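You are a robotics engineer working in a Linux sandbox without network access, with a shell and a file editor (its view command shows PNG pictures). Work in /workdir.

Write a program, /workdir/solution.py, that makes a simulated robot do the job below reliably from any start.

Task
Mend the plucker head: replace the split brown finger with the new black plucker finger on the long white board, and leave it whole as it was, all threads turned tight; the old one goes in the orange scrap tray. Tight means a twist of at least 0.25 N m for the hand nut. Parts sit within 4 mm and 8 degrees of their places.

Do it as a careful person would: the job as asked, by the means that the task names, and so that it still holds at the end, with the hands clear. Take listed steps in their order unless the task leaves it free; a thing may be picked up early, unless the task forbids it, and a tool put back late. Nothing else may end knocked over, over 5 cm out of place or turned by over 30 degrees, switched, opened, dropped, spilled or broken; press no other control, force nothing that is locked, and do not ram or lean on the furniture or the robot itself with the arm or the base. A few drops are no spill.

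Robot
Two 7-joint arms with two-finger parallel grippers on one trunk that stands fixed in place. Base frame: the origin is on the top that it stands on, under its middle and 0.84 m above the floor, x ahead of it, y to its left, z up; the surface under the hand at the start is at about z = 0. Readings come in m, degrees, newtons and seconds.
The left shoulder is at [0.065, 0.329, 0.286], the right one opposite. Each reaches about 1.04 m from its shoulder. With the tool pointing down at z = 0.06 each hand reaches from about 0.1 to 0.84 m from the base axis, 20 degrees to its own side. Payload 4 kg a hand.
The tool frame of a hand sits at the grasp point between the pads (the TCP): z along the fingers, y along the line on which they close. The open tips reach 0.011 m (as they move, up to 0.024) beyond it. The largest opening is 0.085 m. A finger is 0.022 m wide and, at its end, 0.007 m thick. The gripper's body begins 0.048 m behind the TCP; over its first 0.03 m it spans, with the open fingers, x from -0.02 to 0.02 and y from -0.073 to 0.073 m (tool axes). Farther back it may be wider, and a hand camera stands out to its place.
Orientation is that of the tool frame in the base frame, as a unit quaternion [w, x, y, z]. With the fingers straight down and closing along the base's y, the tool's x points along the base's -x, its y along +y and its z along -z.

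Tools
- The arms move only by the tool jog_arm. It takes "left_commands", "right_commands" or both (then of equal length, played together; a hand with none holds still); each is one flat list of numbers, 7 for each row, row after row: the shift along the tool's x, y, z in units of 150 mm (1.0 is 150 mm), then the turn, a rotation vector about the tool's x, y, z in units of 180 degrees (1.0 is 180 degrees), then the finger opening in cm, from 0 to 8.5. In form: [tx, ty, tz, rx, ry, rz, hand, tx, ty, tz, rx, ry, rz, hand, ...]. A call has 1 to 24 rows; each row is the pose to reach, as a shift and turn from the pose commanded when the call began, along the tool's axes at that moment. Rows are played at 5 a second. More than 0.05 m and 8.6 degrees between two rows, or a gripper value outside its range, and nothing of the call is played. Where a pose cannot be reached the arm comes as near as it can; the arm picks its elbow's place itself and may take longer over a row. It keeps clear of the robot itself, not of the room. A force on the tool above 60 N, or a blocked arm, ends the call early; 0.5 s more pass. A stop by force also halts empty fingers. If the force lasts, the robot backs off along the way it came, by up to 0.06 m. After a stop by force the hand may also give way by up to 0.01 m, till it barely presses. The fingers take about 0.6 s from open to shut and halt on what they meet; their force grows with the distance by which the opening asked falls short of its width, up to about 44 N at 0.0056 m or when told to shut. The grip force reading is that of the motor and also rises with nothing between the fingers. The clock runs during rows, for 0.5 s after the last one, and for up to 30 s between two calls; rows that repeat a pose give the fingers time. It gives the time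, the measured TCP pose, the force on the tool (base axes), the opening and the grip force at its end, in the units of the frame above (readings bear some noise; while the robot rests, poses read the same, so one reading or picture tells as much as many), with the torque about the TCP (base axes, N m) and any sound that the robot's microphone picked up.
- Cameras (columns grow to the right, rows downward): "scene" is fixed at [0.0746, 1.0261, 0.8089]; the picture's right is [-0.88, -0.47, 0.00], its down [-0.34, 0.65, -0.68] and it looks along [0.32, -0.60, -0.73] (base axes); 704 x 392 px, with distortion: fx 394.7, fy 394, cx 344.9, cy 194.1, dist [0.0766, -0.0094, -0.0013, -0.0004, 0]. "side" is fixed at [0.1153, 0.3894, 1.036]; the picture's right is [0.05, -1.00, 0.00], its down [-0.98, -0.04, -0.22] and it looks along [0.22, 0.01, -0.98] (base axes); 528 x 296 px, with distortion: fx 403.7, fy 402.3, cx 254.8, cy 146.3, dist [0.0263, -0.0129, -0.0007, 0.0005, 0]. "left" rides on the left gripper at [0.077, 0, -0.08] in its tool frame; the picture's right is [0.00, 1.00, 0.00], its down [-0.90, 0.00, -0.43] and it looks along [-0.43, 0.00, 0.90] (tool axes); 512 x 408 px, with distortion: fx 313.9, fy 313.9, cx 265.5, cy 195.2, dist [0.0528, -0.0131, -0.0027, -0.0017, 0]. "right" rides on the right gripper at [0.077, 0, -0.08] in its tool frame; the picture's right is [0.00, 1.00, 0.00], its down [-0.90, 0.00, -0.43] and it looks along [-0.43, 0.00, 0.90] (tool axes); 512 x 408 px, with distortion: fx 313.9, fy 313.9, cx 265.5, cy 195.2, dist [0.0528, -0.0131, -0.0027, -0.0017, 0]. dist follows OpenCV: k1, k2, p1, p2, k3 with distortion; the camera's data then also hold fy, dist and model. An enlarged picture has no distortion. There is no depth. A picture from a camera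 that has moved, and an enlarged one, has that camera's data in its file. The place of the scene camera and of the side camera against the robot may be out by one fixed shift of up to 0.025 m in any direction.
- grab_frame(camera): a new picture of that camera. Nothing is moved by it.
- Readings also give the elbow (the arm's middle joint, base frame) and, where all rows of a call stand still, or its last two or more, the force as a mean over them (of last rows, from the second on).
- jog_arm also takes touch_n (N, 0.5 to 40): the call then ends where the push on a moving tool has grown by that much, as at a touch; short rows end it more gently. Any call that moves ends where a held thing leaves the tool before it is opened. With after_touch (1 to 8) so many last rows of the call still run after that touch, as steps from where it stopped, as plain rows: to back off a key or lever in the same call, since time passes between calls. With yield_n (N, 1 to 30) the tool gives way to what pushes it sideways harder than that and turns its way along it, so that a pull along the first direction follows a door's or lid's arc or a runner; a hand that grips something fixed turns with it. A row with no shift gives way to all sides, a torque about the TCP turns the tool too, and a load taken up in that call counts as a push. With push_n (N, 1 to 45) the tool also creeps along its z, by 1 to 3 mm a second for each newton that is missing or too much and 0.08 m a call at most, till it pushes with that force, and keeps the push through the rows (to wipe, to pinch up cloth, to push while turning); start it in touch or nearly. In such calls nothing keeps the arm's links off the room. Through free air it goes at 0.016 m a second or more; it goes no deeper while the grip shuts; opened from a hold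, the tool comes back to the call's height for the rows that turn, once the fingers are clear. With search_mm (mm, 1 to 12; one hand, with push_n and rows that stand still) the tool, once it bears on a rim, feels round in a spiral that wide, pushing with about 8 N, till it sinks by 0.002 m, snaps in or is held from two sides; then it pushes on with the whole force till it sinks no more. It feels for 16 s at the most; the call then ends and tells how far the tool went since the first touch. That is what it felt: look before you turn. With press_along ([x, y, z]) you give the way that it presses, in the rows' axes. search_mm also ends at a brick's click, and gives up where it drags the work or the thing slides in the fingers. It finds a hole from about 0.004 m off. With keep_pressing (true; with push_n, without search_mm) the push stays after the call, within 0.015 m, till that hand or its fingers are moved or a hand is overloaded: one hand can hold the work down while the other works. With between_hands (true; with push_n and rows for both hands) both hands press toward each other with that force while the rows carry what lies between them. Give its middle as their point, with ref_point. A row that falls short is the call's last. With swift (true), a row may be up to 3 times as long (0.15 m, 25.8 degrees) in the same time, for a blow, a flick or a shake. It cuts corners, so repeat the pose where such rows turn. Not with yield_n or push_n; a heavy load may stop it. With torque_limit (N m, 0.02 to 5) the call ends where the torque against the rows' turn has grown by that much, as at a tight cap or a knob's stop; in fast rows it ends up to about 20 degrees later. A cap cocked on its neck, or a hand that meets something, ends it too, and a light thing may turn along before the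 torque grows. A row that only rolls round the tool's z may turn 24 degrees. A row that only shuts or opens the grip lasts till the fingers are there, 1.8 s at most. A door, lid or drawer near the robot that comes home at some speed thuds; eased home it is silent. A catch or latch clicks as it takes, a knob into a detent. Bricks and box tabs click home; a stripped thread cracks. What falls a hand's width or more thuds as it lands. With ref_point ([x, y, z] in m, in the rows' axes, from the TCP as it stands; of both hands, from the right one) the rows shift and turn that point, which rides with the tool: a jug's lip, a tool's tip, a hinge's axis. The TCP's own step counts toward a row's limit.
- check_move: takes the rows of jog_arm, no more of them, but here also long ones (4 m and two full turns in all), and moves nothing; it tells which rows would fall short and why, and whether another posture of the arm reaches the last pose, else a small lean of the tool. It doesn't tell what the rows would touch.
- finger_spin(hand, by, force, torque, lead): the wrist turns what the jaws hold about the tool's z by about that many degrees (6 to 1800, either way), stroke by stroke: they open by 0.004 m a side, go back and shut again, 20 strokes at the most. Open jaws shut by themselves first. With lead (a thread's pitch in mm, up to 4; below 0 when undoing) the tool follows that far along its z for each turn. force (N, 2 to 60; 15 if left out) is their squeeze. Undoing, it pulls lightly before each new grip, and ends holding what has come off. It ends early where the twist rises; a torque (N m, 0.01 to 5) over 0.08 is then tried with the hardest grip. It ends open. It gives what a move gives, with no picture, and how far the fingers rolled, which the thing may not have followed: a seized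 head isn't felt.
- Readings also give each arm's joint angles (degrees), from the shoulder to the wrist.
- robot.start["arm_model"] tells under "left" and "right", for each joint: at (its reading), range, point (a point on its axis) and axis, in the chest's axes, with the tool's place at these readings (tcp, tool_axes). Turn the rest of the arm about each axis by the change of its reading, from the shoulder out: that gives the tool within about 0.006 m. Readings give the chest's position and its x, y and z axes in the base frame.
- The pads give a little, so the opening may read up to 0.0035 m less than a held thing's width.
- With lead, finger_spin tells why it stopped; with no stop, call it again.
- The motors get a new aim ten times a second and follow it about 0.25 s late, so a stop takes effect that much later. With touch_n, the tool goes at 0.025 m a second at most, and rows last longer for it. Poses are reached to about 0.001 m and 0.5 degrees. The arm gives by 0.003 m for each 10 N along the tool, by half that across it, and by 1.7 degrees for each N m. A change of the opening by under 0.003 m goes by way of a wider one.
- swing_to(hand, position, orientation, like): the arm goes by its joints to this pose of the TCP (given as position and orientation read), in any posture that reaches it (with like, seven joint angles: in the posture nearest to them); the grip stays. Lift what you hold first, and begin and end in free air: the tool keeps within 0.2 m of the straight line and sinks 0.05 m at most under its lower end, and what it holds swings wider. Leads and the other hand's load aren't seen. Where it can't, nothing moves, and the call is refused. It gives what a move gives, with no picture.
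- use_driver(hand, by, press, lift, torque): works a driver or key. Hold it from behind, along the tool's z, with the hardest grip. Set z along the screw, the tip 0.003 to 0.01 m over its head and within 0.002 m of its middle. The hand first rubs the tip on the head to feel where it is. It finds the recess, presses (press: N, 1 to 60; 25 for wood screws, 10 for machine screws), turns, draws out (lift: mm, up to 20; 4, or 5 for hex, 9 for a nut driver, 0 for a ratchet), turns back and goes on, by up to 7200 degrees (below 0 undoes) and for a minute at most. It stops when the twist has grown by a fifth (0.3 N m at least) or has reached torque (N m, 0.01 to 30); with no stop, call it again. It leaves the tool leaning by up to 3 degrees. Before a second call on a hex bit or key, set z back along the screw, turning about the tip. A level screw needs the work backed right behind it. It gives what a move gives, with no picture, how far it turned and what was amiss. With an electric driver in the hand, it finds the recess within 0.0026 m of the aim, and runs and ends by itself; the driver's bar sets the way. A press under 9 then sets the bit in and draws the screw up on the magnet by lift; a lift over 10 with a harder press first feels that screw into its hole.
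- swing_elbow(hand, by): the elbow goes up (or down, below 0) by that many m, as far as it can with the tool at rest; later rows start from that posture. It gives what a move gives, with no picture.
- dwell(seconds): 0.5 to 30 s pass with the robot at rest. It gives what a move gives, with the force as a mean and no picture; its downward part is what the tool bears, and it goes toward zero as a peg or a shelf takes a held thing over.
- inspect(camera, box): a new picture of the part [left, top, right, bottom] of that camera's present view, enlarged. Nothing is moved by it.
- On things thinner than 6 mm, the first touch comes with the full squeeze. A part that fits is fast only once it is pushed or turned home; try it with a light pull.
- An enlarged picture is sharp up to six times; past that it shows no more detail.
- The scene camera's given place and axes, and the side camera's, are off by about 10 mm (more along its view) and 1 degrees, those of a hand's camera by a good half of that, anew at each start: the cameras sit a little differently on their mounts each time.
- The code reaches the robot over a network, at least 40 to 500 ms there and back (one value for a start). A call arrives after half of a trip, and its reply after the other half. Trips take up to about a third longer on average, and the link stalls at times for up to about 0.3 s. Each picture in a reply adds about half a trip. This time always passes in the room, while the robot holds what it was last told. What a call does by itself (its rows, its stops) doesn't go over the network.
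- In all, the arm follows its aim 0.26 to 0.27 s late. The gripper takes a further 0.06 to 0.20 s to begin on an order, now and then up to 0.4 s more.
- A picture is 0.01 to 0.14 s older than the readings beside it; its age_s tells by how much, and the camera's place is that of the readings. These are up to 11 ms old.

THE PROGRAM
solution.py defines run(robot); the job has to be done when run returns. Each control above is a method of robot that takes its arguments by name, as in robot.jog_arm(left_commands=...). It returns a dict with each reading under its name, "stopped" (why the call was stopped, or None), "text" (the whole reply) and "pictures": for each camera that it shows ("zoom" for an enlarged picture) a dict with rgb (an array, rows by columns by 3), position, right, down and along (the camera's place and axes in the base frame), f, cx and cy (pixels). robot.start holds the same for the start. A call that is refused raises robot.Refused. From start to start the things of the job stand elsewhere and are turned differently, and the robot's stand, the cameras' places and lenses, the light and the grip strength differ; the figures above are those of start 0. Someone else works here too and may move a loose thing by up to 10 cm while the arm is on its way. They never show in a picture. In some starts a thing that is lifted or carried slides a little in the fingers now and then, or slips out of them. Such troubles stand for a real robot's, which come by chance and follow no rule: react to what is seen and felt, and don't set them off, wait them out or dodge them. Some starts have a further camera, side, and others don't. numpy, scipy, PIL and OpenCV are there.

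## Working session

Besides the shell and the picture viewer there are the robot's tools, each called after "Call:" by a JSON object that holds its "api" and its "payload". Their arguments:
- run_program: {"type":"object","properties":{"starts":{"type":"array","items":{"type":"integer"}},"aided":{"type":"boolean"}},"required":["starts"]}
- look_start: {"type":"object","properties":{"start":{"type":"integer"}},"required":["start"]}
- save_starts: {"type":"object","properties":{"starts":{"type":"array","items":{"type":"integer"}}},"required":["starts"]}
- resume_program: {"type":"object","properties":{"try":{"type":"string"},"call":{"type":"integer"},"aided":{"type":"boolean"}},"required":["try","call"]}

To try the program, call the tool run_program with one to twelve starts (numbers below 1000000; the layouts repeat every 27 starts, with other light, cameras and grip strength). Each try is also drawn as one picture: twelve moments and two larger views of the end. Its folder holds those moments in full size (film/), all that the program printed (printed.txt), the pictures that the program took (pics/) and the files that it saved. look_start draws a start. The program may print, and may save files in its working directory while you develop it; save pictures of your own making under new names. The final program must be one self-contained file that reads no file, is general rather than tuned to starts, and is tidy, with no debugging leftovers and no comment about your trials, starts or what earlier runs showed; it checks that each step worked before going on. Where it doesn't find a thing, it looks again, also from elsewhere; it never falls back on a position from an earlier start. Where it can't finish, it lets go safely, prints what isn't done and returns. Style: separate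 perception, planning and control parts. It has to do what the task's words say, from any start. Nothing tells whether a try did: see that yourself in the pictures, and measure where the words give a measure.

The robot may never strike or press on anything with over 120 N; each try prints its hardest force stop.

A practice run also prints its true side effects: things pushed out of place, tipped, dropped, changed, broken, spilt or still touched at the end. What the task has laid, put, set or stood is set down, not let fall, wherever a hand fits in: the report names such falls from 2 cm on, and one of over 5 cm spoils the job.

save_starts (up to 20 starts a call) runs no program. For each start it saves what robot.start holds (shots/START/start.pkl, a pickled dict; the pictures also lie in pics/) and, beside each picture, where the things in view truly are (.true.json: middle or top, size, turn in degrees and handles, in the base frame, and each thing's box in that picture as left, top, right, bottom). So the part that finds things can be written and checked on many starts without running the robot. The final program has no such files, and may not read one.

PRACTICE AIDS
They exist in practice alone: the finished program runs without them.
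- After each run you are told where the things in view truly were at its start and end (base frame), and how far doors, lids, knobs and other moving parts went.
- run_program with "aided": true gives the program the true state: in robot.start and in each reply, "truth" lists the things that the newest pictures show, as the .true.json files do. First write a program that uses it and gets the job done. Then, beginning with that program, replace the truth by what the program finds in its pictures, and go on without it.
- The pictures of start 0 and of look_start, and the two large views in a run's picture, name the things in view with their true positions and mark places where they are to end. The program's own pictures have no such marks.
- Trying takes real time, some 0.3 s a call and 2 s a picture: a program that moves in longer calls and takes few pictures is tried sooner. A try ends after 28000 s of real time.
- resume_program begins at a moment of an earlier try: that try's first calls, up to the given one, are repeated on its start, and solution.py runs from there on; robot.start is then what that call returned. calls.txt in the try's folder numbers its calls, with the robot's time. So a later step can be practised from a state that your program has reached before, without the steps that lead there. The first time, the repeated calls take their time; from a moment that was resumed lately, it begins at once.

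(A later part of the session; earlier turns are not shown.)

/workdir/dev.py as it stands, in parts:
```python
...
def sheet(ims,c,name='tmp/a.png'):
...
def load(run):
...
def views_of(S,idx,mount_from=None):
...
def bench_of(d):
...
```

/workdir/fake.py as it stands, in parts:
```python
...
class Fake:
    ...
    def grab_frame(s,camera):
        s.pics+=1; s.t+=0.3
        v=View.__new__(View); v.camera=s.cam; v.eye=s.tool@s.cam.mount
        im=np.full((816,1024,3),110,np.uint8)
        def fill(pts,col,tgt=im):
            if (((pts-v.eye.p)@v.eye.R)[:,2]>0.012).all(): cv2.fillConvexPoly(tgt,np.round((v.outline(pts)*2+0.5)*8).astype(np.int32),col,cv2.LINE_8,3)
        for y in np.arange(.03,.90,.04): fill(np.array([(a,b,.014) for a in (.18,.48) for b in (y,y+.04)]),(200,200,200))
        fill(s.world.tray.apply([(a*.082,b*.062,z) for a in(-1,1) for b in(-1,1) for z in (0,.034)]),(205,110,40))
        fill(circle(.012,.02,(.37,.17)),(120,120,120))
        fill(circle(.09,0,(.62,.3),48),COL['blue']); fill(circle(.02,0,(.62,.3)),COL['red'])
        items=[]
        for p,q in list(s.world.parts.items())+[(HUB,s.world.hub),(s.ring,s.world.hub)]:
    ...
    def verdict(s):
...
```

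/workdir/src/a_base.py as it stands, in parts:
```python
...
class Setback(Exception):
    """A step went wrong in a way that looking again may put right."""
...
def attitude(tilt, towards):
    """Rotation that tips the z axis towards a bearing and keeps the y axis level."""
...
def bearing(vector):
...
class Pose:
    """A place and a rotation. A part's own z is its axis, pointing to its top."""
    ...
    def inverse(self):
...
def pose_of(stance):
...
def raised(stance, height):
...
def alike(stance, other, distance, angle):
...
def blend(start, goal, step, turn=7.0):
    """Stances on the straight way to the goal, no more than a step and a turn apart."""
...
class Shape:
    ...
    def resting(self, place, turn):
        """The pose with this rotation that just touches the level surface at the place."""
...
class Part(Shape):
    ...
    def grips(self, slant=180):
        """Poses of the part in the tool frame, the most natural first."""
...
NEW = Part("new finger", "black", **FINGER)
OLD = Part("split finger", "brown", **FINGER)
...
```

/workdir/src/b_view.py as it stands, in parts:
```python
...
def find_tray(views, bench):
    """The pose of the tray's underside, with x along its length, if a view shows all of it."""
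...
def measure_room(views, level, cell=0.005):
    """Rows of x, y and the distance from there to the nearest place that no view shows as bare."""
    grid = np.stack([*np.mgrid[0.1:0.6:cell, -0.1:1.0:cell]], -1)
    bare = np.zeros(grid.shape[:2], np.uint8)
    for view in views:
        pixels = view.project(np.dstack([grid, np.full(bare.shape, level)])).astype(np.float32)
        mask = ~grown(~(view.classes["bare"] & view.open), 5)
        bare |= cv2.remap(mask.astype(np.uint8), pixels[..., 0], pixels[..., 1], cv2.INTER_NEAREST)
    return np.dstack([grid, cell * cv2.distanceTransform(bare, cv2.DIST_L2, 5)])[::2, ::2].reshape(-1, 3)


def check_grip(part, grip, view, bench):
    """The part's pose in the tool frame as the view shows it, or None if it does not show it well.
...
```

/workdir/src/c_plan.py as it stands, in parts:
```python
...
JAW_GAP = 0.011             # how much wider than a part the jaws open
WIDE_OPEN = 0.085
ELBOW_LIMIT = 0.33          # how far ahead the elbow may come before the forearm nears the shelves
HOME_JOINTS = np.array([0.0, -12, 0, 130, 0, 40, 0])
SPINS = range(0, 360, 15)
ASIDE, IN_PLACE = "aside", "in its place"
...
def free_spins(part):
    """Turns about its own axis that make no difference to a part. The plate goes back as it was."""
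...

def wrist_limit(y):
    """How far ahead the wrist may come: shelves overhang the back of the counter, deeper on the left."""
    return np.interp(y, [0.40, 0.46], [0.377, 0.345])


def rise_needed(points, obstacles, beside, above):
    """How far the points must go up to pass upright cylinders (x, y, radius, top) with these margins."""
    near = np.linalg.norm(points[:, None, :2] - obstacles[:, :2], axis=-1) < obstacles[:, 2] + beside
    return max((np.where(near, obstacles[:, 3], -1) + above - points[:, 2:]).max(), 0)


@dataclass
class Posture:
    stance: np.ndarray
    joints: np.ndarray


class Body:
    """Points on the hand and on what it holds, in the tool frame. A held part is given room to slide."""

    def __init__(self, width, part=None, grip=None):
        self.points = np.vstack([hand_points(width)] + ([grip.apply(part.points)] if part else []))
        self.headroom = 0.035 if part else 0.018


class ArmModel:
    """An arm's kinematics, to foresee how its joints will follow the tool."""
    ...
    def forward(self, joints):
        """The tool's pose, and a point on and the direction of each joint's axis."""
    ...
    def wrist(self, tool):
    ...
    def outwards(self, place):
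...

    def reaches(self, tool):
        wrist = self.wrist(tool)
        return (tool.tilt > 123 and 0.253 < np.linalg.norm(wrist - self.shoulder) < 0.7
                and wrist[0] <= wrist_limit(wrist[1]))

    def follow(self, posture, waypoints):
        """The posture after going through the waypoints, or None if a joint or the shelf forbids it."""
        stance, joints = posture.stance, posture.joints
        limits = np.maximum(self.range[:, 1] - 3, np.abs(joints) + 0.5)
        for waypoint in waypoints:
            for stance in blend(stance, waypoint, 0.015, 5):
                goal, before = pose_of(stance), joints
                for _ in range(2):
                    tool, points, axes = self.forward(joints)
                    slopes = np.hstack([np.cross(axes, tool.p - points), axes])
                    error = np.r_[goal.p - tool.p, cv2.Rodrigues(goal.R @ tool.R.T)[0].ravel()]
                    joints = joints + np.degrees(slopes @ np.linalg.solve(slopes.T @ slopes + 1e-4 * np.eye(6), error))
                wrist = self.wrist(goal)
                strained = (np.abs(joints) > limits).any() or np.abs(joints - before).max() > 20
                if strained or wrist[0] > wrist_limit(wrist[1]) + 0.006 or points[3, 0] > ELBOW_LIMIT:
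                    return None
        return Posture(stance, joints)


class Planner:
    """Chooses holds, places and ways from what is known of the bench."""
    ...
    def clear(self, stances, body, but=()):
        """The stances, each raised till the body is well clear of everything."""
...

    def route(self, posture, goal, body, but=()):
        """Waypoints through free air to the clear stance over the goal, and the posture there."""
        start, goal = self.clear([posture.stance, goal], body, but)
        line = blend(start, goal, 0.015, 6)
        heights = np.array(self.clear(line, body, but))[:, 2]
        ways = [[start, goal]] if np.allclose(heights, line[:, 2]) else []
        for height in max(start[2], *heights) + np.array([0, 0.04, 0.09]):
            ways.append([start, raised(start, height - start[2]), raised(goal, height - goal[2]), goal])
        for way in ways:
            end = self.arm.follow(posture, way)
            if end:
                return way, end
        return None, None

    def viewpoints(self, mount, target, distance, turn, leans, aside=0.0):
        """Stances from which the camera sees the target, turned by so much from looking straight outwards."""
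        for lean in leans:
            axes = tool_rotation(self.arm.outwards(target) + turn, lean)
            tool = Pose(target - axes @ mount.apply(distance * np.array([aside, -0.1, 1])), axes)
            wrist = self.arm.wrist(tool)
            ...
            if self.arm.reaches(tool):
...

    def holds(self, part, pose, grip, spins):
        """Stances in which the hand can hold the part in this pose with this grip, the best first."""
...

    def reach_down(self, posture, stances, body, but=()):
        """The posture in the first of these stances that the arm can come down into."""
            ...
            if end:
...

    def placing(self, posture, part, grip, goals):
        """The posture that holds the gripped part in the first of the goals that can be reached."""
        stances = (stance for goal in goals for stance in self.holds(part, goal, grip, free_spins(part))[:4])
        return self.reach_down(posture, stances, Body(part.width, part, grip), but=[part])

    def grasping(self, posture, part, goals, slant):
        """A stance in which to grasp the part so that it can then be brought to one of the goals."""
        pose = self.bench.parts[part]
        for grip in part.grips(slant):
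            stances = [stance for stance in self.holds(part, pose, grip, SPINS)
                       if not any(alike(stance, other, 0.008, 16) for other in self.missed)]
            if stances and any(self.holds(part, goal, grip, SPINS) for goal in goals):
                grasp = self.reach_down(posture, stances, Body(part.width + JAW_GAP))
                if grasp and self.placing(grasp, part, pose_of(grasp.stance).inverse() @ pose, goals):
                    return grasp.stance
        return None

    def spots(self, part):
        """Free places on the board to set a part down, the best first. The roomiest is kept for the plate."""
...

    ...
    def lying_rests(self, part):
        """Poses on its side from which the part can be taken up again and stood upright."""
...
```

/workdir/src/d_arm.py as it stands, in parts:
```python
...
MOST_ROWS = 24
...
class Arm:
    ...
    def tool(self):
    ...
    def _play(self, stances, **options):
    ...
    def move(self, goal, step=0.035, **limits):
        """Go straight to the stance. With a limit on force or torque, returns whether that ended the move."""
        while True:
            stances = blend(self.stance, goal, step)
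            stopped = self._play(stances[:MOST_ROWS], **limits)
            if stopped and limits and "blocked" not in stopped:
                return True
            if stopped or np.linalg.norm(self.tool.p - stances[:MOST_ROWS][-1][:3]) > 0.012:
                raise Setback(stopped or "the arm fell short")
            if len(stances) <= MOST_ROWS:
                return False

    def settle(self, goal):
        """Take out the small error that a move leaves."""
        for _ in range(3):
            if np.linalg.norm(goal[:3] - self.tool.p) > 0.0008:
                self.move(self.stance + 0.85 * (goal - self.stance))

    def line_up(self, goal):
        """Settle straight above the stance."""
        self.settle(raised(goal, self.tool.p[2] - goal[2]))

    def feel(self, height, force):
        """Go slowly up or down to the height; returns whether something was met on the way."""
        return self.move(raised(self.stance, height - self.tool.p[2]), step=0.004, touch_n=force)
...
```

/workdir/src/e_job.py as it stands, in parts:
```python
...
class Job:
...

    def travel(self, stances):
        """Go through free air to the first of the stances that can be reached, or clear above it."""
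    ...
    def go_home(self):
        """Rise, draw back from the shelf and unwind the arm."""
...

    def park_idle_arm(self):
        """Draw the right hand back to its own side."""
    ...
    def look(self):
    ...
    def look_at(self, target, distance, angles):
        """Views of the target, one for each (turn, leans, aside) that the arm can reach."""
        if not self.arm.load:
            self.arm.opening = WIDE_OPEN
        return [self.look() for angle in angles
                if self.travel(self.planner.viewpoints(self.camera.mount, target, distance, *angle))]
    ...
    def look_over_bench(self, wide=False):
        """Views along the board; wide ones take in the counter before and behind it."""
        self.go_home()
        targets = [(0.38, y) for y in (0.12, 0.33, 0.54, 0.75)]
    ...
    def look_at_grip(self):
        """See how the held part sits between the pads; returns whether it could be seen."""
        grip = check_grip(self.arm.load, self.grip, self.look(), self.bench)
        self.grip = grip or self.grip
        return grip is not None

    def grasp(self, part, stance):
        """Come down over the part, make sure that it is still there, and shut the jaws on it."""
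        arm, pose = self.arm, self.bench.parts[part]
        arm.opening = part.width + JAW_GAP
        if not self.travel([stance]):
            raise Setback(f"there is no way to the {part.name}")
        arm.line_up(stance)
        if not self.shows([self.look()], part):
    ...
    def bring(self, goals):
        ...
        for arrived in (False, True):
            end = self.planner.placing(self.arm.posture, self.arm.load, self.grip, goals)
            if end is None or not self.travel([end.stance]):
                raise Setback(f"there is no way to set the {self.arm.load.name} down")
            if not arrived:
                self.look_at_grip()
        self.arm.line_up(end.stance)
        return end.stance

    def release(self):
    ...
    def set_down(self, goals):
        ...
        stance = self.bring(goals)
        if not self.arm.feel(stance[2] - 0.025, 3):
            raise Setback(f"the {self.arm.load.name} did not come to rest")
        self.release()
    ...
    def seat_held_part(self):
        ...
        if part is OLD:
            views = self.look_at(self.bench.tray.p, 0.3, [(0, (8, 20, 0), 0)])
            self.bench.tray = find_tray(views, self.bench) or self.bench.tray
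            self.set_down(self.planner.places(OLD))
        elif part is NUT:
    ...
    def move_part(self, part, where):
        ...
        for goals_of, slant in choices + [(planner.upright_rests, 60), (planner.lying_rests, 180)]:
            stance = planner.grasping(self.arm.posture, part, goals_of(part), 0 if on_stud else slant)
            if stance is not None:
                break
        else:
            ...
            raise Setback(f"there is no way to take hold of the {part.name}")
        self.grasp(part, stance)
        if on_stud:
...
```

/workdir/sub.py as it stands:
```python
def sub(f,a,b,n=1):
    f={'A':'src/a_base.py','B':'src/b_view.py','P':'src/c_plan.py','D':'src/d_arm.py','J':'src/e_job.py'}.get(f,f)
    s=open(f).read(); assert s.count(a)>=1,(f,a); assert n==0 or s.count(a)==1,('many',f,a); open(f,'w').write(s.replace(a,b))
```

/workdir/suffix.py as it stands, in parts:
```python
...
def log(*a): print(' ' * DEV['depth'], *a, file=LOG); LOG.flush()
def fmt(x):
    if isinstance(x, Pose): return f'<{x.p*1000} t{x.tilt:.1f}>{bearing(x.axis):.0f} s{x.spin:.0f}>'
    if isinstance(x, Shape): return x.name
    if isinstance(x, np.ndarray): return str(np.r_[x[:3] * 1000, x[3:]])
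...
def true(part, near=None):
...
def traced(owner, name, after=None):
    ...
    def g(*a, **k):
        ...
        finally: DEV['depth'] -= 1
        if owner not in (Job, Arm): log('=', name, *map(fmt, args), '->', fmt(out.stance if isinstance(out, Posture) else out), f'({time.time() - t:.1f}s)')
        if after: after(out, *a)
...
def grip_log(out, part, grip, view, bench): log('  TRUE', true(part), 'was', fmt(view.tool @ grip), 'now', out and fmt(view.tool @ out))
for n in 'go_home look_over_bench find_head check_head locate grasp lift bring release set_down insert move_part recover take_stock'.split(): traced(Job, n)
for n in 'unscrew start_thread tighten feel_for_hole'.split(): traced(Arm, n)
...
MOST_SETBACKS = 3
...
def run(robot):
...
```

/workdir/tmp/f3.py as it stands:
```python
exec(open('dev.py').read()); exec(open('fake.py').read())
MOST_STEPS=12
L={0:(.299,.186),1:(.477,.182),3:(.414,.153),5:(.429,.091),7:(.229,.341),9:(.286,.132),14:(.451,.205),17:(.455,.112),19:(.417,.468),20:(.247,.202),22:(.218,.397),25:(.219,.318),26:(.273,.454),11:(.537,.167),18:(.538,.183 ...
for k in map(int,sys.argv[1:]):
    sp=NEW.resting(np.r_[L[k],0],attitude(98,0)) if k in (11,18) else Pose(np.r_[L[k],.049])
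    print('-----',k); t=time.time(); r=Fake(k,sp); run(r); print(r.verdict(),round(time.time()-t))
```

```bash
cd /workdir && cat > tmp/f4.py <<'EOF'
exec(open('dev.py').read()); exec(open('fake.py').read())
import os; os.makedirs('runs/fake',exist_ok=True); os.chdir('runs/fake'); exec(open('/workdir/suffix.py').read()); os.chdir('/workdir')
L={0:(.299,.186),1:(.477,.182),3:(.414,.153),5:(.429,.091),7:(.229,.341),9:(.286,.132),14:(.451,.205),17:(.455,.112),19:(.417,.468),20:(.247,.202),22:(.218,.397),25:(.219,.318),26:(.273,.454),11:(.537,.167),18:(.538,.183)}
k=int(sys.argv[1]); MOST_SETBACKS=int(sys.argv[2])
sp=NEW.resting(np.r_[L[k],0],attitude(98,0)) if k in (11,18) else Pose(np.r_[L[k],.049])
r=Fake(k,sp); run(r); print(r.verdict())
EOF
python3 tmp/f4.py 18 0; tail -12 runs/fake/log.txt | cut -c1-200;  python3 tmp/f4.py 1 0; tail -12 runs/fake/log.txt | cut -c1-200; python3 - <<'EOF'
import json,glob
for s in (11,18):
  for f in glob.glob(f'/workdir/shots/{s}/**/*scene.true.json',recursive=True):
    t=json.load(open(f))
    for x in (t if isinstance(t,list) else t['things']):
        if x.get('tilt',0)>10: print(s,x)
EOF
grep -h "find_part new" -A1 runs/016_start11/log.txt | head -6 | cut -c1-200
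```

```text
Putting the hand nut aside.
Setback: there is no way to set the hand nut down.
ENOUGH
{'ok': False, 't': 227, 'calls': 29, 'pics': 13, 'warn': []}
   #39 jog_arm 1  t 223.59999999999994 [370.  330.  124.    0.   -0.  242.4] w 0.041 F [0, 0, 0] J [  49   79  119  128  -63  105 -157] 
   #40 jog_arm 5 {'touch_n': 7} t 225.29999999999987 [370.  330.  130.    0.   -0.  242.4] w 0.041 F [0, 0, 0] J [  49   79  119  128  -62  105 -157] 
  > lift 0.0180
   #41 jog_arm 5 {'touch_n': 10} t 226.9999999999998 [370.  330.  148.    0.   -0.  242.4] w 0.041 F [0, 0, 0] J [  50   77  121  126  -60  106 -158] 
   #42 LOOK 12
   = check_grip hand nut <[-0.  0. 10.] t180.0>-134 s-150> v12 -> <[ 0.2  0.  11.7] t180.0>-134 s-150> (0.0s)
     TRUE [] was <[370. 330. 138.] t0.0>-146 s32> now <[369.9 329.9 136.3] t0.0>-146 s32>
  > set_down [<[270.  190.   28.7] t0.0>0 s158>, <[280.  150.   28.7] t0.0>0 s158>, <[310.  110.   28.7] t0.0>0 s158> ..5]
   > bring [<[270.  190.   28.7] t0.0>0 s158>, <[280.  150.   28.7] t0.0>0 s158>, <[310.  110.   28.7] t0.0>0 s158> ..5]
    SETBACK there is no way to set the hand nut down
   SETBACK there is no way to set the hand nut down
  SETBACK there is no way to set the hand nut down
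Putting the hand nut aside.
Putting the finger plate aside.
Putting the split finger in its place.
Setback: there is no way to set the split finger down.
ENOUGH
{'ok': False, 't': 339, 'calls': 86, 'pics': 36, 'warn': []}
   = check_grip split finger <[ 0.  0. 20.] t180.0>-131 s-150> v34 -> <[ 0.2  0.  20.3] t180.0>-131 s-150> (0.0s)
     TRUE [] was <[307.1 356.  113.2] t0.0>-154 s157> now <[307.4 356.  112.9] t0.0>-154 s157>
  #119 jog_arm 3  t 334.99999999999665 [307.1 356.  220.5   0.   -0.    7.5] w 0.017 F [0, 0, 0] J [ -4  -2   2 126   0  56  -1] 
  #120 jog_arm 12  t 338.0999999999965 [333.9 767.5 220.6   6.7  -4.4  57. ] w 0.017 F [0, 0, 0] J [-40  28  27  89 -16  58  14] 
  #121 jog_arm 1  t 338.9999999999965 [333.9 767.6 220.5   6.7  -4.4  57. ] w 0.017 F [0, 0, 0] J [-40  28  27  89 -16  58  14] 
  #122 LOOK 35
  = find_tray [v35] -> <[339.9 769.9  14.2] t0.0>0 s90> (0.0s)
  > set_down [<[339.9 769.9  28.7] t98.0>-123 s57>, <[339.9 769.9  28.7] t98.0>-153 s27>, <[339.9 769.9  28.7] t98.0>-93 s87> ..32]
   > bring [<[339.9 769.9  28.7] t98.0>-123 s57>, <[339.9 769.9  28.7] t98.0>-153 s27>, <[339.9 769.9  28.7] t98.0>-93 s87> ..32]
    SETBACK there is no way to set the split finger down
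   SETBACK there is no way to set the split finger down
  SETBACK there is no way to set the split finger down
11 {'name': 'black plucker finger', 'centre': [0.537, 0.167, 0.01], 'size': [0.026, 0.026, 0.07], 'yaw': -99.0, 'tilt': 98, 'foot_top_z': [-0.013, 0.033], 'box': [322, 131, 343, 141]}
18 {'name': 'black plucker finger', 'centre': [0.538, 0.183, 0.011], 'size': [0.026, 0.026, 0.07], 'yaw': -159.0, 'tilt': 98, 'foot_top_z': [-0.007, 0.029], 'box': [447, 261, 469, 290]}
   = find_part new finger [v0, v1, v2 ..4] -> [<[537.1 166.4  13.5] t98.0>-1 s179>, <[457.5 906.6  30.2] t98.0>172 s-8>] (14.0s)
     TRUE [([0.537, 0.167, 0.01], 98, -99.0)] match [np.float64(0.8), np.float64(0.68)]
--
   = find_part new finger [v11, v12] <[537.1 166.4  13.5] t98.0>-1 s179> -> [<[536.3 166.7   9.9] t98.0>-1 s179>] (0.2s)
     TRUE [([0.537, 0.167, 0.01], 98, -99.0)] match [np.float64(0.76)]
```

```bash
cd /workdir && cat > tmp/elb.py <<'EOF'
exec(open('dev.py').read())
import re
d=pickle.load(open('shots/0/start.pkl','rb')); m=ArmModel(d,'left'); print(m.hand_length,m.points)
rows=[]
for f in sorted(glob.glob('runs/01[56]_start*/log.txt')):
    for l in open(f):
        k=re.search(r'#(\d+) (jog_arm|swing_to).* J \[([^\]]+)\](.*)',l)
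        if k and int(k.group(1))>1:
            j=np.array(k.group(3).split(),float); t,P,A=m.forward(j)
            pts=np.linspace(P[5],t.p,31); pts=pts[:16]
            dist=np.hypot((0.43-pts[:,0]).clip(0),(0.44-pts[:,2]).clip(0)); i=dist.argmin()
            rows.append(np.r_[dist[i],i/1000,P[5],(180-t.tilt)/1000,('blocked' in k.group(4))/1000])
rows=np.array(rows); i=np.argsort(rows[:,0]); print((rows[i[:300:8]]*1000).round())
EOF
python3 tmp/elb.py
```

```text
0.30950016155084636 [[0.06 0.33 0.16]
 [0.07 0.33 0.29]
 [0.09 0.44 0.46]
 [0.1  0.54 0.65]
 [0.28 0.44 0.67]
 [0.37 0.4  0.68]
 [0.37 0.4  0.51]]
[[ 27.  10. 372. 269. 524.  21.   0.]
 [ 54.   0. 376. 222. 523.  12.   0.]
 [ 55.   0. 375. 235. 523.  12.   0.]
 [ 56.   9. 373. 332. 537.   1.   0.]
 [ 57.  15. 373. 392. 678.   0.   0.]
 [ 58.   0. 373. 331. 432.   1.   0.]
 [ 58.   0. 373. 326. 432.   1.   0.]
 [ 58.   0. 375. 170. 422.  20.   0.]
 [ 58.   0. 372. 330. 460.   1.   0.]
 [ 58.  13. 324. 739. 538.  24.   0.]
 [ 59.   0. 372.  68. 429.   3.   0.]
 [ 60.   3. 370. 329. 475.   1.   0.]
 [ 60.  13. 324. 739. 538.  24.   0.]
 [ 60.   0. 370. 328. 460.   1.   0.]
 [ 61.   0. 369. 329. 466.   0.   0.]
 [ 61.   0. 369. 334. 533.   1.   0.]
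 [ 61.   0. 369. 330. 466.   0.   0.]
 [ 62.   2. 368. 331. 463.   1.   0.]
 [ 62.   0. 371. 333. 421.   0.   0.]
 [ 62.   0. 368. 329. 457.   0.   0.]
 [ 62.   0. 368. 369. 438.  10.   0.]
 [ 63.   0. 368. 332. 429.   1.   0.]
 [ 63.  14. 314.  94. 543.  25.   0.]
 [ 64.   0. 366. 327. 432.   0.   0.]
 [ 65.   0. 368. 334. 420.   1.   0.]
 [ 66.   0. 364.  84. 483.   0.   0.]
 [ 68.  13. 314.  88. 538.  24.   0.]
 [ 69.  13. 312.  96. 538.  24.   0.]
 [ 70.   0. 360. 426. 521.  13.   0.]
 [ 71.  13. 310. 517. 538.  24.   0.]
 [ 72.   0. 370. 329. 401.   1.   0.]
 [ 72.   0. 373. 333. 395.   1.   0.]
 [ 73.   0. 372. 330. 396.   0.   0.]
 [ 75.   0. 371.  66. 393.   4.   0.]
 [ 77.   0. 362.  83. 405.   0.   0.]
 [ 78.   0. 358. 428. 409.  15.   0.]
 [ 81.   4. 348.  91. 482.   1.   0.]
 [ 83.   0. 347.  89. 529.   2.   0.]]
```

```bash
cd /workdir && cat > tmp/e5.py <<'EOF'
from sub import sub
s=open('src/c_plan.py').read()
def between(a,b): 
    i=s.index(a); return s[i:s.index(b,i)]
sub('P','''ELBOW_LIMIT = 0.33          # how far ahead the elbow may come before the forearm nears the shelves
HOME_JOINTS = np.array([0.0, -12, 0, 130, 0, 40, 0])
''','''READY_JOINTS = np.array([0.0, -12, 0, 130, 0, 40, 0])
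SHELF_HEIGHT = 0.44
''')
sub('P',between('def wrist_limit','def rise_needed'),'''def shelf_front(y):
    """Shelves overhang the back of the counter, deeper on the left."""
    return np.interp(y, [0.40, 0.46], [0.430, 0.398])


def shelf_gap(points):
    return np.hypot((shelf_front(points[:, 1]) - points[:, 0]).clip(0), (SHELF_HEIGHT - points[:, 2]).clip(0)).min()


def wrist_limit(y):
    """How far ahead the wrist may come."""
    return shelf_front(y) - 0.053


''')
sub('P','''class Body:''','''@dataclass
class Way:
    ready: Posture      # the posture to swing into first, or None
    waypoints: list     # through free air
    end: Posture


class Body:''')
sub('P','''    def reaches(self, tool):''','''    def ready(self, facing=0.0):
        """The arm unwound, its elbow up and its hand well above the bench."""
        joints = READY_JOINTS - facing * np.eye(7)[0]
        return Posture(self.stance(self.forward(joints)[0]), joints)

    def reaches(self, tool):''')
sub('P','''                if strained or wrist[0] > wrist_limit(wrist[1]) + 0.006 or points[3, 0] > ELBOW_LIMIT:
''','''                cramped = (wrist[0] > wrist_limit(wrist[1]) + 0.006
                           or shelf_gap(np.linspace(points[3], wrist, 4)[:2]) < 0.078
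                           or shelf_gap(np.linspace(wrist, goal.p, 7)[:4]) < 0.047)
                if strained or cramped:
''')
sub('P',between('    def route(','    def viewpoints'),'''    def routes(self, start, goal, body, but=()):
        """Lists of waypoints through free air to the clear stance over the goal, the lowest first."""
        start, goal = self.clear([start, goal], body, but)
        line = blend(start, goal, 0.015, 6)
        heights = np.array(self.clear(line, body, but))[:, 2]
        if np.allclose(heights, line[:, 2]):
            yield [start, goal]
        for height in max(start[2], *heights) + np.array([0, 0.04, 0.09]):
            yield [start, raised(start, height - start[2]), raised(goal, height - goal[2]), goal]

    def way(self, posture, stances, body, but=(), down=False):
        """A way to above the first of the stances that the arm can get to, or come down into.

        If there is none from this posture, the way begins with a swing into a ready one.
        """
        stances = list(islice(stances, 8))
        for swing, goal in product((False, True), stances):
            ready = self.arm.ready(self.arm.outwards(self.arm.wrist(pose_of(goal)))) if swing else None
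            start = ready or posture
            for waypoints in self.routes(start.stance, goal, body, but):
                end = self.arm.follow(start, waypoints + [goal] * down)
                if end:
                    return Way(ready, waypoints, end)
        return None

''')
sub('P',between('    def reach_down(','    def spots'),'''    def placing(self, posture, part, grip, goals):
        """A way to hold the gripped part in the first of the goals that can be reached."""
        stances = (stance for goal in goals for stance in self.holds(part, goal, grip, free_spins(part))[:4])
        return self.way(posture, stances, Body(part.width, part, grip), but=[part], down=True)

    def grasping(self, posture, part, goals, slant):
        """A way to grasp the part so that it can then be brought to one of the goals."""
        pose = self.bench.parts[part]
        for grip in part.grips(slant):
            stances = [stance for stance in self.holds(part, pose, grip, SPINS)
                       if not any(alike(stance, other, 0.008, 16) for other in self.missed)]
            if stances and any(self.holds(part, goal, grip, SPINS) for goal in goals):
                way = self.way(posture, stances, Body(part.width + JAW_GAP), down=True)
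                if way and self.placing(way.end, part, pose_of(way.end.stance).inverse() @ pose, goals):
                    return way
        return None

''')
s=open('src/e_job.py').read()
sub('J',between('    def travel(','    def park_idle'),'''    def go(self, way):
        if way.ready:
            self.get_ready(way.ready)
        for waypoint in way.waypoints:
            if not alike(waypoint, self.arm.stance, 0.004, 2):
                self.arm.move(waypoint)

    def travel(self, stances):
        """Go through free air to the first of the stances that can be reached, or clear above it."""
        arm = self.arm
        way = self.planner.way(arm.posture, stances, Body(max(arm.width, arm.opening), arm.load, self.grip))
        if way:
            self.go(way)
        return way is not None

    def get_ready(self, posture=None):
        """Rise, draw back from the shelves and unwind the arm."""
        arm = self.arm
        posture = posture or arm.model.ready()
        if arm.tool.p[2] < 0.135:
            arm.move(raised(arm.stance, 0.14 - arm.tool.p[2]))
        back, up = np.clip([arm.model.wrist(arm.tool)[0] - 0.31, 0.22 - arm.tool.p[2]], 0, [0.06, 0.1])
        if back + up > 0.015:
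            arm.move(raised(arm.stance, up) - [back, 0, 0, 0, 0, 0])
        if np.abs(arm.joints - posture.joints).max() > 5:
            arm.swing(pose_of(posture.stance), posture.joints)

''')
sub('J','self.go_home()','self.get_ready()',0)
sub('J','''        if not self.arm.load:
            self.arm.opening = WIDE_OPEN
        return''','''        if self.arm.opening < WIDE_OPEN:
            self.arm.grip(WIDE_OPEN)
        return''')
sub('J','''    def grasp(self, part, stance):
        """Come down over the part, make sure that it is still there, and shut the jaws on it."""
        arm, pose = self.arm, self.bench.parts[part]
        arm.opening = part.width + JAW_GAP
        if not self.travel([stance]):
            raise Setback(f"there is no way to the {part.name}")
''','''    def grasp(self, part, way):
        """Come down over the part, make sure that it is still there, and shut the jaws on it."""
        arm, pose, stance = self.arm, self.bench.parts[part], way.end.stance
        arm.grip(part.width + JAW_GAP)
        self.go(way)
''')
sub('J','''            end = self.planner.placing(self.arm.posture, self.arm.load, self.grip, goals)
            if end is None or not self.travel([end.stance]):
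                raise Setback(f"there is no way to set the {self.arm.load.name} down")
            if not arrived:
                self.look_at_grip()
        self.arm.line_up(end.stance)
        return end.stance
''','''            way = self.planner.placing(self.arm.posture, self.arm.load, self.grip, goals)
            if way is None:
                raise Setback(f"there is no way to set the {self.arm.load.name} down")
            self.go(way)
            if not arrived:
                self.look_at_grip()
        self.arm.line_up(way.end.stance)
        return way.end.stance
''')
sub('J','''        if not self.arm.feel(stance[2] - 0.025, 3):
''','''        if not self.arm.feel(stance[2] - 0.025, 3) or self.arm.tool.p[2] > stance[2] + 0.015:
''')
sub('J','''            views = self.look_at(self.bench.tray.p, 0.3, [(0, (8, 20, 0), 0)])
            self.bench.tray = find_tray(views, self.bench) or self.bench.tray
''','')
sub('J','''            stance = planner.grasping(self.arm.posture, part, goals_of(part), 0 if on_stud else slant)
            if stance is not None:
''','''            way = planner.grasping(self.arm.posture, part, goals_of(part), 0 if on_stud else slant)
            if way:
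''')
sub('J','self.grasp(part, stance)','self.grasp(part, way)')
sub('J','''        """See how the held part sits between the pads; returns whether it could be seen."""
        grip = check_grip(self.arm.load, self.grip, self.look(), self.bench)
        self.grip = grip or self.grip
        return grip is not None
''','''        """See whether the held part has slid between the pads."""
        self.grip = check_grip(self.arm.load, self.grip, self.look(), self.bench) or self.grip
''')
f='suffix.py'
sub(f,"'go_home look","'get_ready look")
sub(f,"fmt(out.stance if isinstance(out, Posture) else out)","fmt(out)")
sub(f,"    if isinstance(x, Shape):","    if isinstance(x, Way): return ('READY ' if x.ready else '') + fmt(x.end.stance)\n    if isinstance(x, Posture): return ''\n    if isinstance(x, Shape):")
EOF
python3 tmp/e5.py; (python3 tmp/f3.py 0 11 19 > tmp/o1.txt 2>&1 &) ; python3 tmp/f3.py 1 7 18 > tmp/o2.txt 2>&1; sleep 5; cat tmp/o1.txt tmp/o2.txt | grep -v "^Putting the \(hand\|finger\)"
```

```text
----- 0
Putting the split finger in its place.
   settles from [0.34 0.77 0.05] 55 to [0.33 0.76 0.03] 98
Putting the new finger in its place.
The plucker head is mended.
{'ok': True, 't': 709, 'calls': 183, 'pics': 77, 'warn': []} 35
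----- 11
Putting the split finger in its place.
   settles from [0.34 0.77 0.04] 55 to [0.33 0.76 0.03] 98
Putting the new finger in its place.
Setback: there is no way to take hold of the new finger.
Putting the new finger in its place.
Setback: there is no way to take hold of the new finger.
Putting the new finger in its place.
Setback: there is no way to take hold of the new finger.
Putting the new finger in its place.
Setback: there is no way to take hold of the new finger.
Not done: the new finger is not fitted; the plate is not on; the nut is not tight.
{'ok': False, 't': 471, 'calls': 147, 'pics': 70, 'warn': []} 35
----- 19
Putting the split finger in its place.
   settles from [0.34 0.77 0.04] 55 to [0.33 0.76 0.03] 98
Putting the new finger in its place.
The plucker head is mended.
{'ok': True, 't': 720, 'calls': 185, 'pics': 77, 'warn': []} 34
----- 1
Putting the split finger in its place.
   settles from [0.34 0.77 0.04] 55 to [0.33 0.76 0.03] 98
Putting the new finger in its place.
The plucker head is mended.
{'ok': True, 't': 716, 'calls': 183, 'pics': 77, 'warn': []} 38
----- 7
Putting the split finger in its place.
   settles from [0.34 0.77 0.04] 55 to [0.33 0.76 0.03] 98
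Putting the new finger in its place.
The plucker head is mended.
{'ok': True, 't': 703, 'calls': 181, 'pics': 77, 'warn': []} 35
----- 18
Putting the split finger in its place.
   settles from [0.34 0.77 0.04] 55 to [0.33 0.76 0.03] 98
Putting the new finger in its place.
Setback: there is no way to take hold of the new finger.
Putting the new finger in its place.
Setback: there is no way to take hold of the new finger.
Putting the new finger in its place.
Setback: there is no way to take hold of the new finger.
Putting the new finger in its place.
Setback: there is no way to take hold of the new finger.
Not done: the new finger is not fitted; the plate is not on; the nut is not tight.
{'ok': False, 't': 493, 'calls': 155, 'pics': 76, 'warn': []} 39
```

```bash
cd /workdir && cat > tmp/l1.py <<'EOF'
exec(open('dev.py').read())
d=pickle.load(open('shots/11/start.pkl','rb')); m=ArmModel(d,'left')
S=load('016_start11'); b=bench_of(S[35]); b.room=measure_room(views_of(S,[15,16,17,18]),b.level); b.parts.pop(OLD,None)
P=Planner(m,b); pose=b.parts[NEW]; print(pose.p,pose.tilt,bearing(pose.axis)); goals=P.lying_rests(NEW); print(len(goals))
n=0
for g in NEW.grips():
    st=P.holds(NEW,pose,g,SPINS)
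    if st and n<14:
        n+=1; w=P.way(m.ready(),st,Body(.028),down=True)
        print(round(g.tilt),g.p*1000,len(st),st[0],'goal',sum(bool(P.holds(NEW,q,g,SPINS)) for q in goals),w and (w.end.joints,bool(w.ready),m.forward(w.end.joints)[1][3]))
EOF
python3 tmp/l1.py
```

```text
[0.54 0.17 0.01] 98.0 -1.04993027869511
0
```

```bash
cd /workdir && python3 - <<'EOF'
from sub import sub
sub('P',"grips = list(part.grips(55))[-2 * len(part.backs):]","grips = [grip for grip in part.grips(55) if grip.tilt < 128]")
EOF
python3 tmp/l1.py;  (python3 tmp/f3.py 11 > tmp/o1.txt 2>&1 &) ; python3 tmp/f3.py 18 > tmp/o2.txt 2>&1; sleep 5; cat tmp/o1.txt tmp/o2.txt | grep -v "^Putting the \(hand\|finger\)"
```

```text
[0.54 0.17 0.01] 98.0 -1.04993027869511
12
----- 11
Putting the split finger in its place.
   settles from [0.34 0.77 0.04] 55 to [0.33 0.76 0.03] 98
Putting the new finger in its place.
Putting the new finger in its place.
Putting the new finger in its place.
Putting the new finger in its place.
Putting the new finger in its place.
The plucker head is mended.
{'ok': True, 't': 935, 'calls': 296, 'pics': 129, 'warn': []} 52
----- 18
Putting the split finger in its place.
   settles from [0.34 0.77 0.04] 55 to [0.33 0.76 0.03] 98
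Putting the new finger in its place.
Putting the new finger in its place.
Putting the new finger in its place.
Putting the new finger in its place.
Setback: the arm fell short.
Putting the new finger in its place.
The plucker head is mended.
{'ok': True, 't': 977, 'calls': 303, 'pics': 137, 'warn': []} 59
```

```bash
cd /workdir && python3 - <<'EOF'
from sub import sub
sub('A',"backs=(0.014, 0.018, 0.022), slant=135,\n","backs=(0.014, 0.018, 0.022, 0.025), slant=135,\n")
EOF
python3 tmp/l1.py; python3 tmp/f4.py 18 3 >/dev/null; grep -n "move_part\|grasping\|> grasp\|> set_down\|SETB\|find_part new" runs/fake/log.txt | cut -c1-250 | sed -n '14,70p'; grep -B6 -m1 "fell short" runs/fake/log.txt | cut -c1-200
```

```text
[0.54 0.17 0.01] 98.0 -1.04993027869511
12
50 [ 4.6   0.   21.14] 1 [   0.53    0.17    0.03   -0.59  -31.99 -181.05] goal 5 (array([ 66.55,  56.67,  58.29, 127.8 ,  56.82, -32.69,  84.  ]), False, array([0.21, 0.01, 0.51]))
50 [-4.6   0.   21.14] 1 [  0.53   0.17   0.03  -0.59 -31.99  -1.05] goal 5 (array([ 59.33,  49.94,  45.64, 127.58,  44.08, -23.48, -79.43]), False, array([0.23, 0.05, 0.55]))
45 [ 4.24  0.   20.76] 1 [   0.53    0.17    0.03   -0.68  -36.99 -181.05] goal 3 (array([ 32.47,  43.84,   4.07, 130.47, 150.92,  30.58,   0.56]), False, array([0.31, 0.18, 0.59]))
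45 [-4.24  0.   20.76] 1 [  0.53   0.17   0.03  -0.68 -36.99  -1.05] goal 4 (array([ 65.  ,  55.59,  51.4 , 131.62,  33.71, -32.03, -74.92]), True, array([0.21, 0.02, 0.52]))
50 [13.79  0.   13.43] 1 [   0.54    0.17    0.03   -0.59  -31.99 -181.05] goal 5 (array([ 64.2 ,  55.95,  55.91, 125.79,  56.91, -30.72,  84.71]), False, array([0.22, 0.02, 0.52]))
50 [-13.79   0.    13.43] 1 [  0.54   0.17   0.03  -0.59 -31.99  -1.05] goal 5 (array([ 55.99,  49.13,  41.95, 125.53,  41.82, -21.04, -75.89]), False, array([0.25, 0.07, 0.56]))
190:  > set_down [<[339.8 769.9  28.7] t98.0>-123 s57>, <[339.8 769.9  28.7] t98.0>-153 s27>, <[339.8 769.9  28.7] t98.0>-93 s87> ..32]
241:  = find_part new finger [v44, v45] <[538.  183.   10.5] t98.0>-0 s180> -> [<[538.  183.   10.4] t98.0>-0 s180>] (0.1s)
243: > move_part new finger in its place
244:  = grasping  new finger [<[307.1 356.   64.2] t0.0>0 s157>] 35 -> None (0.1s)
245:  = grasping  new finger [<[360.   90.   49.2] t0.0>0 s157>, <[360.  -40.   49.2] t0.0>0 s157>, <[310.  -40.   49.2] t0.0>0 s157> ..5] 60 -> None (0.2s)
246:  = grasping  new finger [<[360.   90.   24.7] t98.0>90 s-90>, <[360.   90.   24.7] t98.0>-150 s30>, <[360.   90.   24.7] t98.0>-120 s60> ..17] 180 -> [ 532.2  183.    28.2   -0.   -32.  -180. ] (0.3s)
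247:  > grasp new finger [ 532.2  183.    28.2   -0.   -32.  -180. ]
259:  > set_down [<[360.   90.   24.7] t98.0>90 s-90>, <[360.   90.   24.7] t98.0>-150 s30>, <[360.   90.   24.7] t98.0>-120 s60> ..17]
302:   = find_part new finger [v55, v56] <[360.   89.8  24.2] t98.0>90 s-90> -> [<[360.   90.1  24.7] t98.0>90 s-90>] (0.1s)
316:  = find_part new finger [v59, v60] <[360.   90.1  24.7] t98.0>90 s-90> -> [<[360.   90.   24.7] t98.0>90 s-90>] (0.1s)
318: > move_part new finger in its place
319:  = grasping  new finger [<[307.1 356.   64.2] t0.0>0 s157>] 35 -> None (0.1s)
320:  = grasping  new finger [<[360.  -40.   49.2] t0.0>0 s157>, <[310.  -40.   49.2] t0.0>0 s157>, <[280.  220.   49.2] t0.0>0 s157> ..5] 60 -> None (1.8s)
321:  = grasping  new finger [<[360.  -40.   24.7] t98.0>90 s-90>, <[360.  -40.   24.7] t98.0>120 s-60>, <[360.  -40.   24.7] t98.0>150 s-30> ..15] 180 -> READY [359.9 108.   42.3 -33.   -0.1 -89.8] (1.7s)
322:  > grasp new finger READY [359.9 108.   42.3 -33.   -0.1 -89.8]
337:  > set_down [<[360.  -40.   24.7] t98.0>90 s-90>, <[360.  -40.   24.7] t98.0>120 s-60>, <[360.  -40.   24.7] t98.0>150 s-30> ..15]
378:   = find_part new finger [v70, v71] <[360.  -40.   10.8] t98.0>90 s-90> -> [<[359.9 -39.9  10.6] t98.0>90 s-90>] (0.1s)
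393:  = find_part new finger [v74, v75] <[359.9 -39.9  10.6] t98.0>90 s-90> -> [<[360.  -39.9  10.8] t98.0>90 s-90>] (0.1s)
395: > move_part new finger in its place
396:  = grasping  new finger [<[307.1 356.   64.2] t0.0>0 s157>] 35 -> None (0.1s)
397:  = grasping  new finger [<[360.   90.   49.2] t0.0>0 s157>, <[280.  220.   49.2] t0.0>0 s157>, <[320.  200.   49.2] t0.0>0 s157> ..5] 60 -> None (2.8s)
398:  = grasping  new finger [<[360.   90.   24.7] t98.0>90 s-90>, <[360.   90.   24.7] t98.0>-150 s30>, <[360.   90.   24.7] t98.0>-120 s60> ..9] 180 -> READY [360.  -20.4  27.3 -38.    0.  -90.1] (1.9s)
399:  > grasp new finger READY [360.  -20.4  27.3 -38.    0.  -90.1]
416:  > set_down [<[360.   90.   24.7] t98.0>90 s-90>, <[360.   90.   24.7] t98.0>-150 s30>, <[360.   90.   24.7] t98.0>-120 s60> ..9]
459:   = find_part new finger [v85, v86] <[360.   90.   24.7] t98.0>-150 s30> -> [<[359.3  90.7  24.6] t98.0>-149 s31>] (0.1s)
473:  = find_part new finger [v89, v90] <[359.3  90.7  24.6] t98.0>-149 s31> -> [<[359.3  90.8  24.4] t98.0>-149 s31>] (0.1s)
475: > move_part new finger in its place
476:  = grasping  new finger [<[307.1 356.   64.2] t0.0>0 s158>] 35 -> None (0.1s)
477:  = grasping  new finger [<[360.  -40.   49.2] t0.0>0 s158>, <[310.  -40.   49.2] t0.0>0 s158>, <[280.  220.   49.2] t0.0>0 s158> ..5] 60 -> [337.   77.6  38.7  27.  -45.6  30.6] (0.3s)
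478:  > grasp new finger [337.   77.6  38.7  27.  -45.6  30.6]
490:  > set_down [<[360.  -40.   49.2] t0.0>0 s158>, <[310.  -40.   49.2] t0.0>0 s158>, <[280.  220.   49.2] t0.0>0 s158> ..5]
506:    SETBACK the arm fell short
507:   SETBACK the arm fell short
508:  SETBACK the arm fell short
541:   = find_part new finger [v100, v101] <[360.  -40.1  34.9] t0.0>-6 s83> -> [<[360.  -39.8  35. ] t0.0>0 s-4>] (0.1s)
555:  = find_part new finger [v104, v105] <[360.  -39.8  35. ] t0.0>0 s-4> -> [<[360.1 -39.8  34.9] t0.0>0 s-4>] (0.1s)
557: > move_part new finger in its place
558:  = grasping  new finger [<[307.1 356.   64.2] t0.0>0 s158>] 35 -> [360.1 -39.8  54.9   0.   -0.  -48.6] (0.3s)
559:  > grasp new finger [360.1 -39.8  54.9   0.   -0.  -48.6]
609:   = find_part new finger [v113, v114] <[307.1 356.   63.9] t0.0>77 s53> -> [<[307.1 355.9  64. ] t0.0>0 s74>] (0.1s)
618: > move_part finger plate in its place
619:  = grasping  finger plate [<[369.9 330.   69.2] t0.0>0 s158>] 35 -> [329.9 549.9  51.1   0.   -0.   37.5] (0.2s)
620:  > grasp finger plate [329.9 549.9  51.1   0.   -0.   37.5]
679: > move_part hand nut in its place
680:  = grasping  hand nut [<[370.  330.  103.7] t0.0>0 s157>] 0 -> [279.8 150.2  38.5   0.   -0.  -43.6] (0.2s)
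681:  > grasp hand nut [279.8 150.2  38.5   0.   -0.  -43.6]
    #300 jog_arm 2  t 605.5000000000032 [357.7 -57.4 112.2  44.6  -5.9 -97.5] w 0.028000000000000004 F [0, 0, 0] J [ 57  67 -26  51  40 110  18] 
 > take_stock
  > look_over_bench
   > get_ready
    #301 jog_arm 1  t 606.4000000000033 [357.7 -57.4 140.   44.6  -5.9 -97.5] w 0.028000000000000004 F [0, 0, 0] J [ 57  65 -26  50  40 112  20] 
    #302 jog_arm 3  t 607.7000000000035 [342.3 -66.9 212.   42.3  -6.6 -97.9] w 0.028000000000000004 F [0, 0, 0] J [ 59  59 -25  48  38 117  22] 
    SETBACK the arm fell short
```

```bash
cd /workdir && cat > tmp/e6.py <<'EOF'
from sub import sub
def between(f,a,b): 
    s=open(f).read(); i=s.index(a); return s[i:s.index(b,i)]
sub('D',between('src/d_arm.py','        while True:\n','    def line_up'),'''        stances = blend(self.stance, goal, step)
        for first in range(0, len(stances), MOST_ROWS):
            stopped = self._play(stances[first:first + MOST_ROWS], **limits)
            if stopped and limits and "blocked" not in stopped:
                return True
            if stopped:
                raise Setback(stopped)
        return False

    def make_sure_of(self, goal, within):
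        if np.linalg.norm(goal[:3] - self.tool.p) > within:
            raise Setback("the arm fell short")

    def settle(self, goal):
        """Take out the small error that a move leaves."""
        for _ in range(3):
            if np.linalg.norm(goal[:3] - self.tool.p) > 0.0008:
                self.move(self.stance + 0.85 * (goal - self.stance))
        self.make_sure_of(goal, 0.003)

''')
sub('J','''                self.arm.move(waypoint)
''','''                self.arm.move(waypoint)
                self.arm.make_sure_of(waypoint, 0.012)
''')
sub('P','''        grips = [grip for grip in part.grips(55) if grip.tilt < 128]
        poses = [part.resting(spot, attitude(part.lying, way))
                 for spot in self.spots(part)[:3] for way in range(0, 360, 30)]
        return [pose for pose in poses if any(self.holds(part, pose, grip, (0, 180)) for grip in grips)]
''','''        grips = [grip for grip in part.grips(55) if grip.tilt < 128]

        def handy(pose):
            stances = (stance for grip in grips for stance in self.holds(part, pose, grip, (0, 180)))
            return self.way(self.arm.ready(), islice(stances, 2), Body(part.width + JAW_GAP), but=[part], down=True)

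        poses = (part.resting(spot, attitude(part.lying, way)) for spot in self.spots(part) for way in range(0, 360, 30))
        return list(islice(filter(handy, poses), 8))
''')
sub('B','''    return np.dstack([grid, cell * cv2''','''    _, patches, stats, _ = cv2.connectedComponentsWithStats(bare)
    bare &= (stats[:, cv2.CC_STAT_AREA] * cell ** 2 > 0.02)[patches]
    return np.dstack([grid, cell * cv2''')
sub('B','''distance from there to the nearest place that no view shows as bare."""''','''distance from there to the nearest place that no view shows as bare board."""''')
sub('fake.py','np.full((816,1024,3),110,np.uint8)','np.full((816,1024,3),82,np.uint8)')
EOF
python3 tmp/e6.py; python3 tmp/f4.py 18 3 | tail -1; grep -n "move_part\|grasping\|> grasp\|> set_down\|SETB" runs/fake/log.txt | cut -c1-250 | sed -n '12,70p'; cat > tmp/r2.py <<'EOF'
exec(open('dev.py').read())
ims=[]
for run in ['016_start0','016_start1','016_start7','016_start11','016_start19','016_start25']:
    S=load(run); r=measure_room(views_of(S,[15,16,17,18]),0.0156)[:,2].reshape(50,-1)
    im=cv2.resize(cv2.applyColorMap((r[::-1,::-1]*2500).clip(0,255).astype(np.uint8),cv2.COLORMAP_VIRIDIS)[...,::-1].copy(),None,fx=6,fy=6,interpolation=cv2.INTER_NEAREST)
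    P=lambda x,y:(int((1.0-y)/.01*6),int((0.6-x)/.01*6)); cv2.rectangle(im,P(.18,.03),P(.48,.91),(255,0,0),1); ims.append(im)
sheet(ims,2)
EOF
python3 tmp/r2.py
```

```text
{'ok': False, 't': 494, 'calls': 153, 'pics': 74, 'warn': []}
190:  > set_down [<[339.8 769.9  28.7] t98.0>-123 s57>, <[339.8 769.9  28.7] t98.0>-153 s27>, <[339.8 769.9  28.7] t98.0>-93 s87> ..32]
243: > move_part new finger in its place
244:  = grasping  new finger [<[307.1 356.   64.2] t0.0>0 s157>] 35 -> None (0.1s)
245:  = grasping  new finger [<[360.   90.   49.2] t0.0>0 s157>, <[280.  220.   49.2] t0.0>0 s157>, <[320.  200.   49.2] t0.0>0 s157> ..5] 60 -> None (0.1s)
246:  = grasping  new finger [<[360.   90.   24.7] t98.0>-150 s30>, <[360.   90.   24.7] t98.0>-120 s60>, <[360.   90.   24.7] t98.0>-90 s90> ..8] 180 -> [ 532.2  183.    28.2   -0.   -32.  -180. ] (0.4s)
247:  > grasp new finger [ 532.2  183.    28.2   -0.   -32.  -180. ]
251:   SETBACK the new finger is not where it was
252:  SETBACK the new finger is not where it was
289: > move_part new finger in its place
290:  = grasping  new finger [<[307.1 356.   64.2] t0.0>0 s158>] 35 -> None (0.1s)
291:  = grasping  new finger [<[360.   90.   49.2] t0.0>0 s158>, <[280.  220.   49.2] t0.0>0 s158>, <[320.  200.   49.2] t0.0>0 s158> ..5] 60 -> None (0.1s)
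292:  = grasping  new finger [<[360.   90.   24.7] t98.0>-150 s30>, <[360.   90.   24.7] t98.0>-120 s60>, <[360.   90.   24.7] t98.0>-90 s90> ..8] 180 -> [ 532.3  183.    28.2    0.   -32.  -180. ] (0.5s)
293:  > grasp new finger [ 532.3  183.    28.2    0.   -32.  -180. ]
297:   SETBACK the new finger is not where it was
298:  SETBACK the new finger is not where it was
335: > move_part new finger in its place
336:  = grasping  new finger [<[307.1 356.   64.2] t0.0>0 s158>] 35 -> None (0.1s)
337:  = grasping  new finger [<[360.   90.   49.2] t0.0>0 s158>, <[280.  220.   49.2] t0.0>0 s158>, <[320.  200.   49.2] t0.0>0 s158> ..5] 60 -> None (0.2s)
338:  = grasping  new finger [<[360.   90.   24.7] t98.0>-150 s30>, <[360.   90.   24.7] t98.0>-120 s60>, <[360.   90.   24.7] t98.0>-90 s90> ..8] 180 -> [ 532.3  183.    28.3   -0.   -32.  -180. ] (0.4s)
339:  > grasp new finger [ 532.3  183.    28.3   -0.   -32.  -180. ]
343:   SETBACK the new finger is not where it was
344:  SETBACK the new finger is not where it was
381: > move_part new finger in its place
382:  = grasping  new finger [<[307.1 356.   64.2] t0.0>0 s158>] 35 -> None (0.1s)
383:  = grasping  new finger [<[360.   90.   49.2] t0.0>0 s158>, <[280.  220.   49.2] t0.0>0 s158>, <[320.  200.   49.2] t0.0>0 s158> ..5] 60 -> None (0.2s)
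384:  = grasping  new finger [<[360.   90.   24.7] t98.0>-150 s30>, <[360.   90.   24.7] t98.0>-120 s60>, <[360.   90.   24.7] t98.0>-90 s90> ..8] 180 -> [ 532.3  183.    28.4   -0.   -32.  -180. ] (0.4s)
385:  > grasp new finger [ 532.3  183.    28.4   -0.   -32.  -180. ]
389:   SETBACK the new finger is not where it was
390:  SETBACK the new finger is not where it was
```

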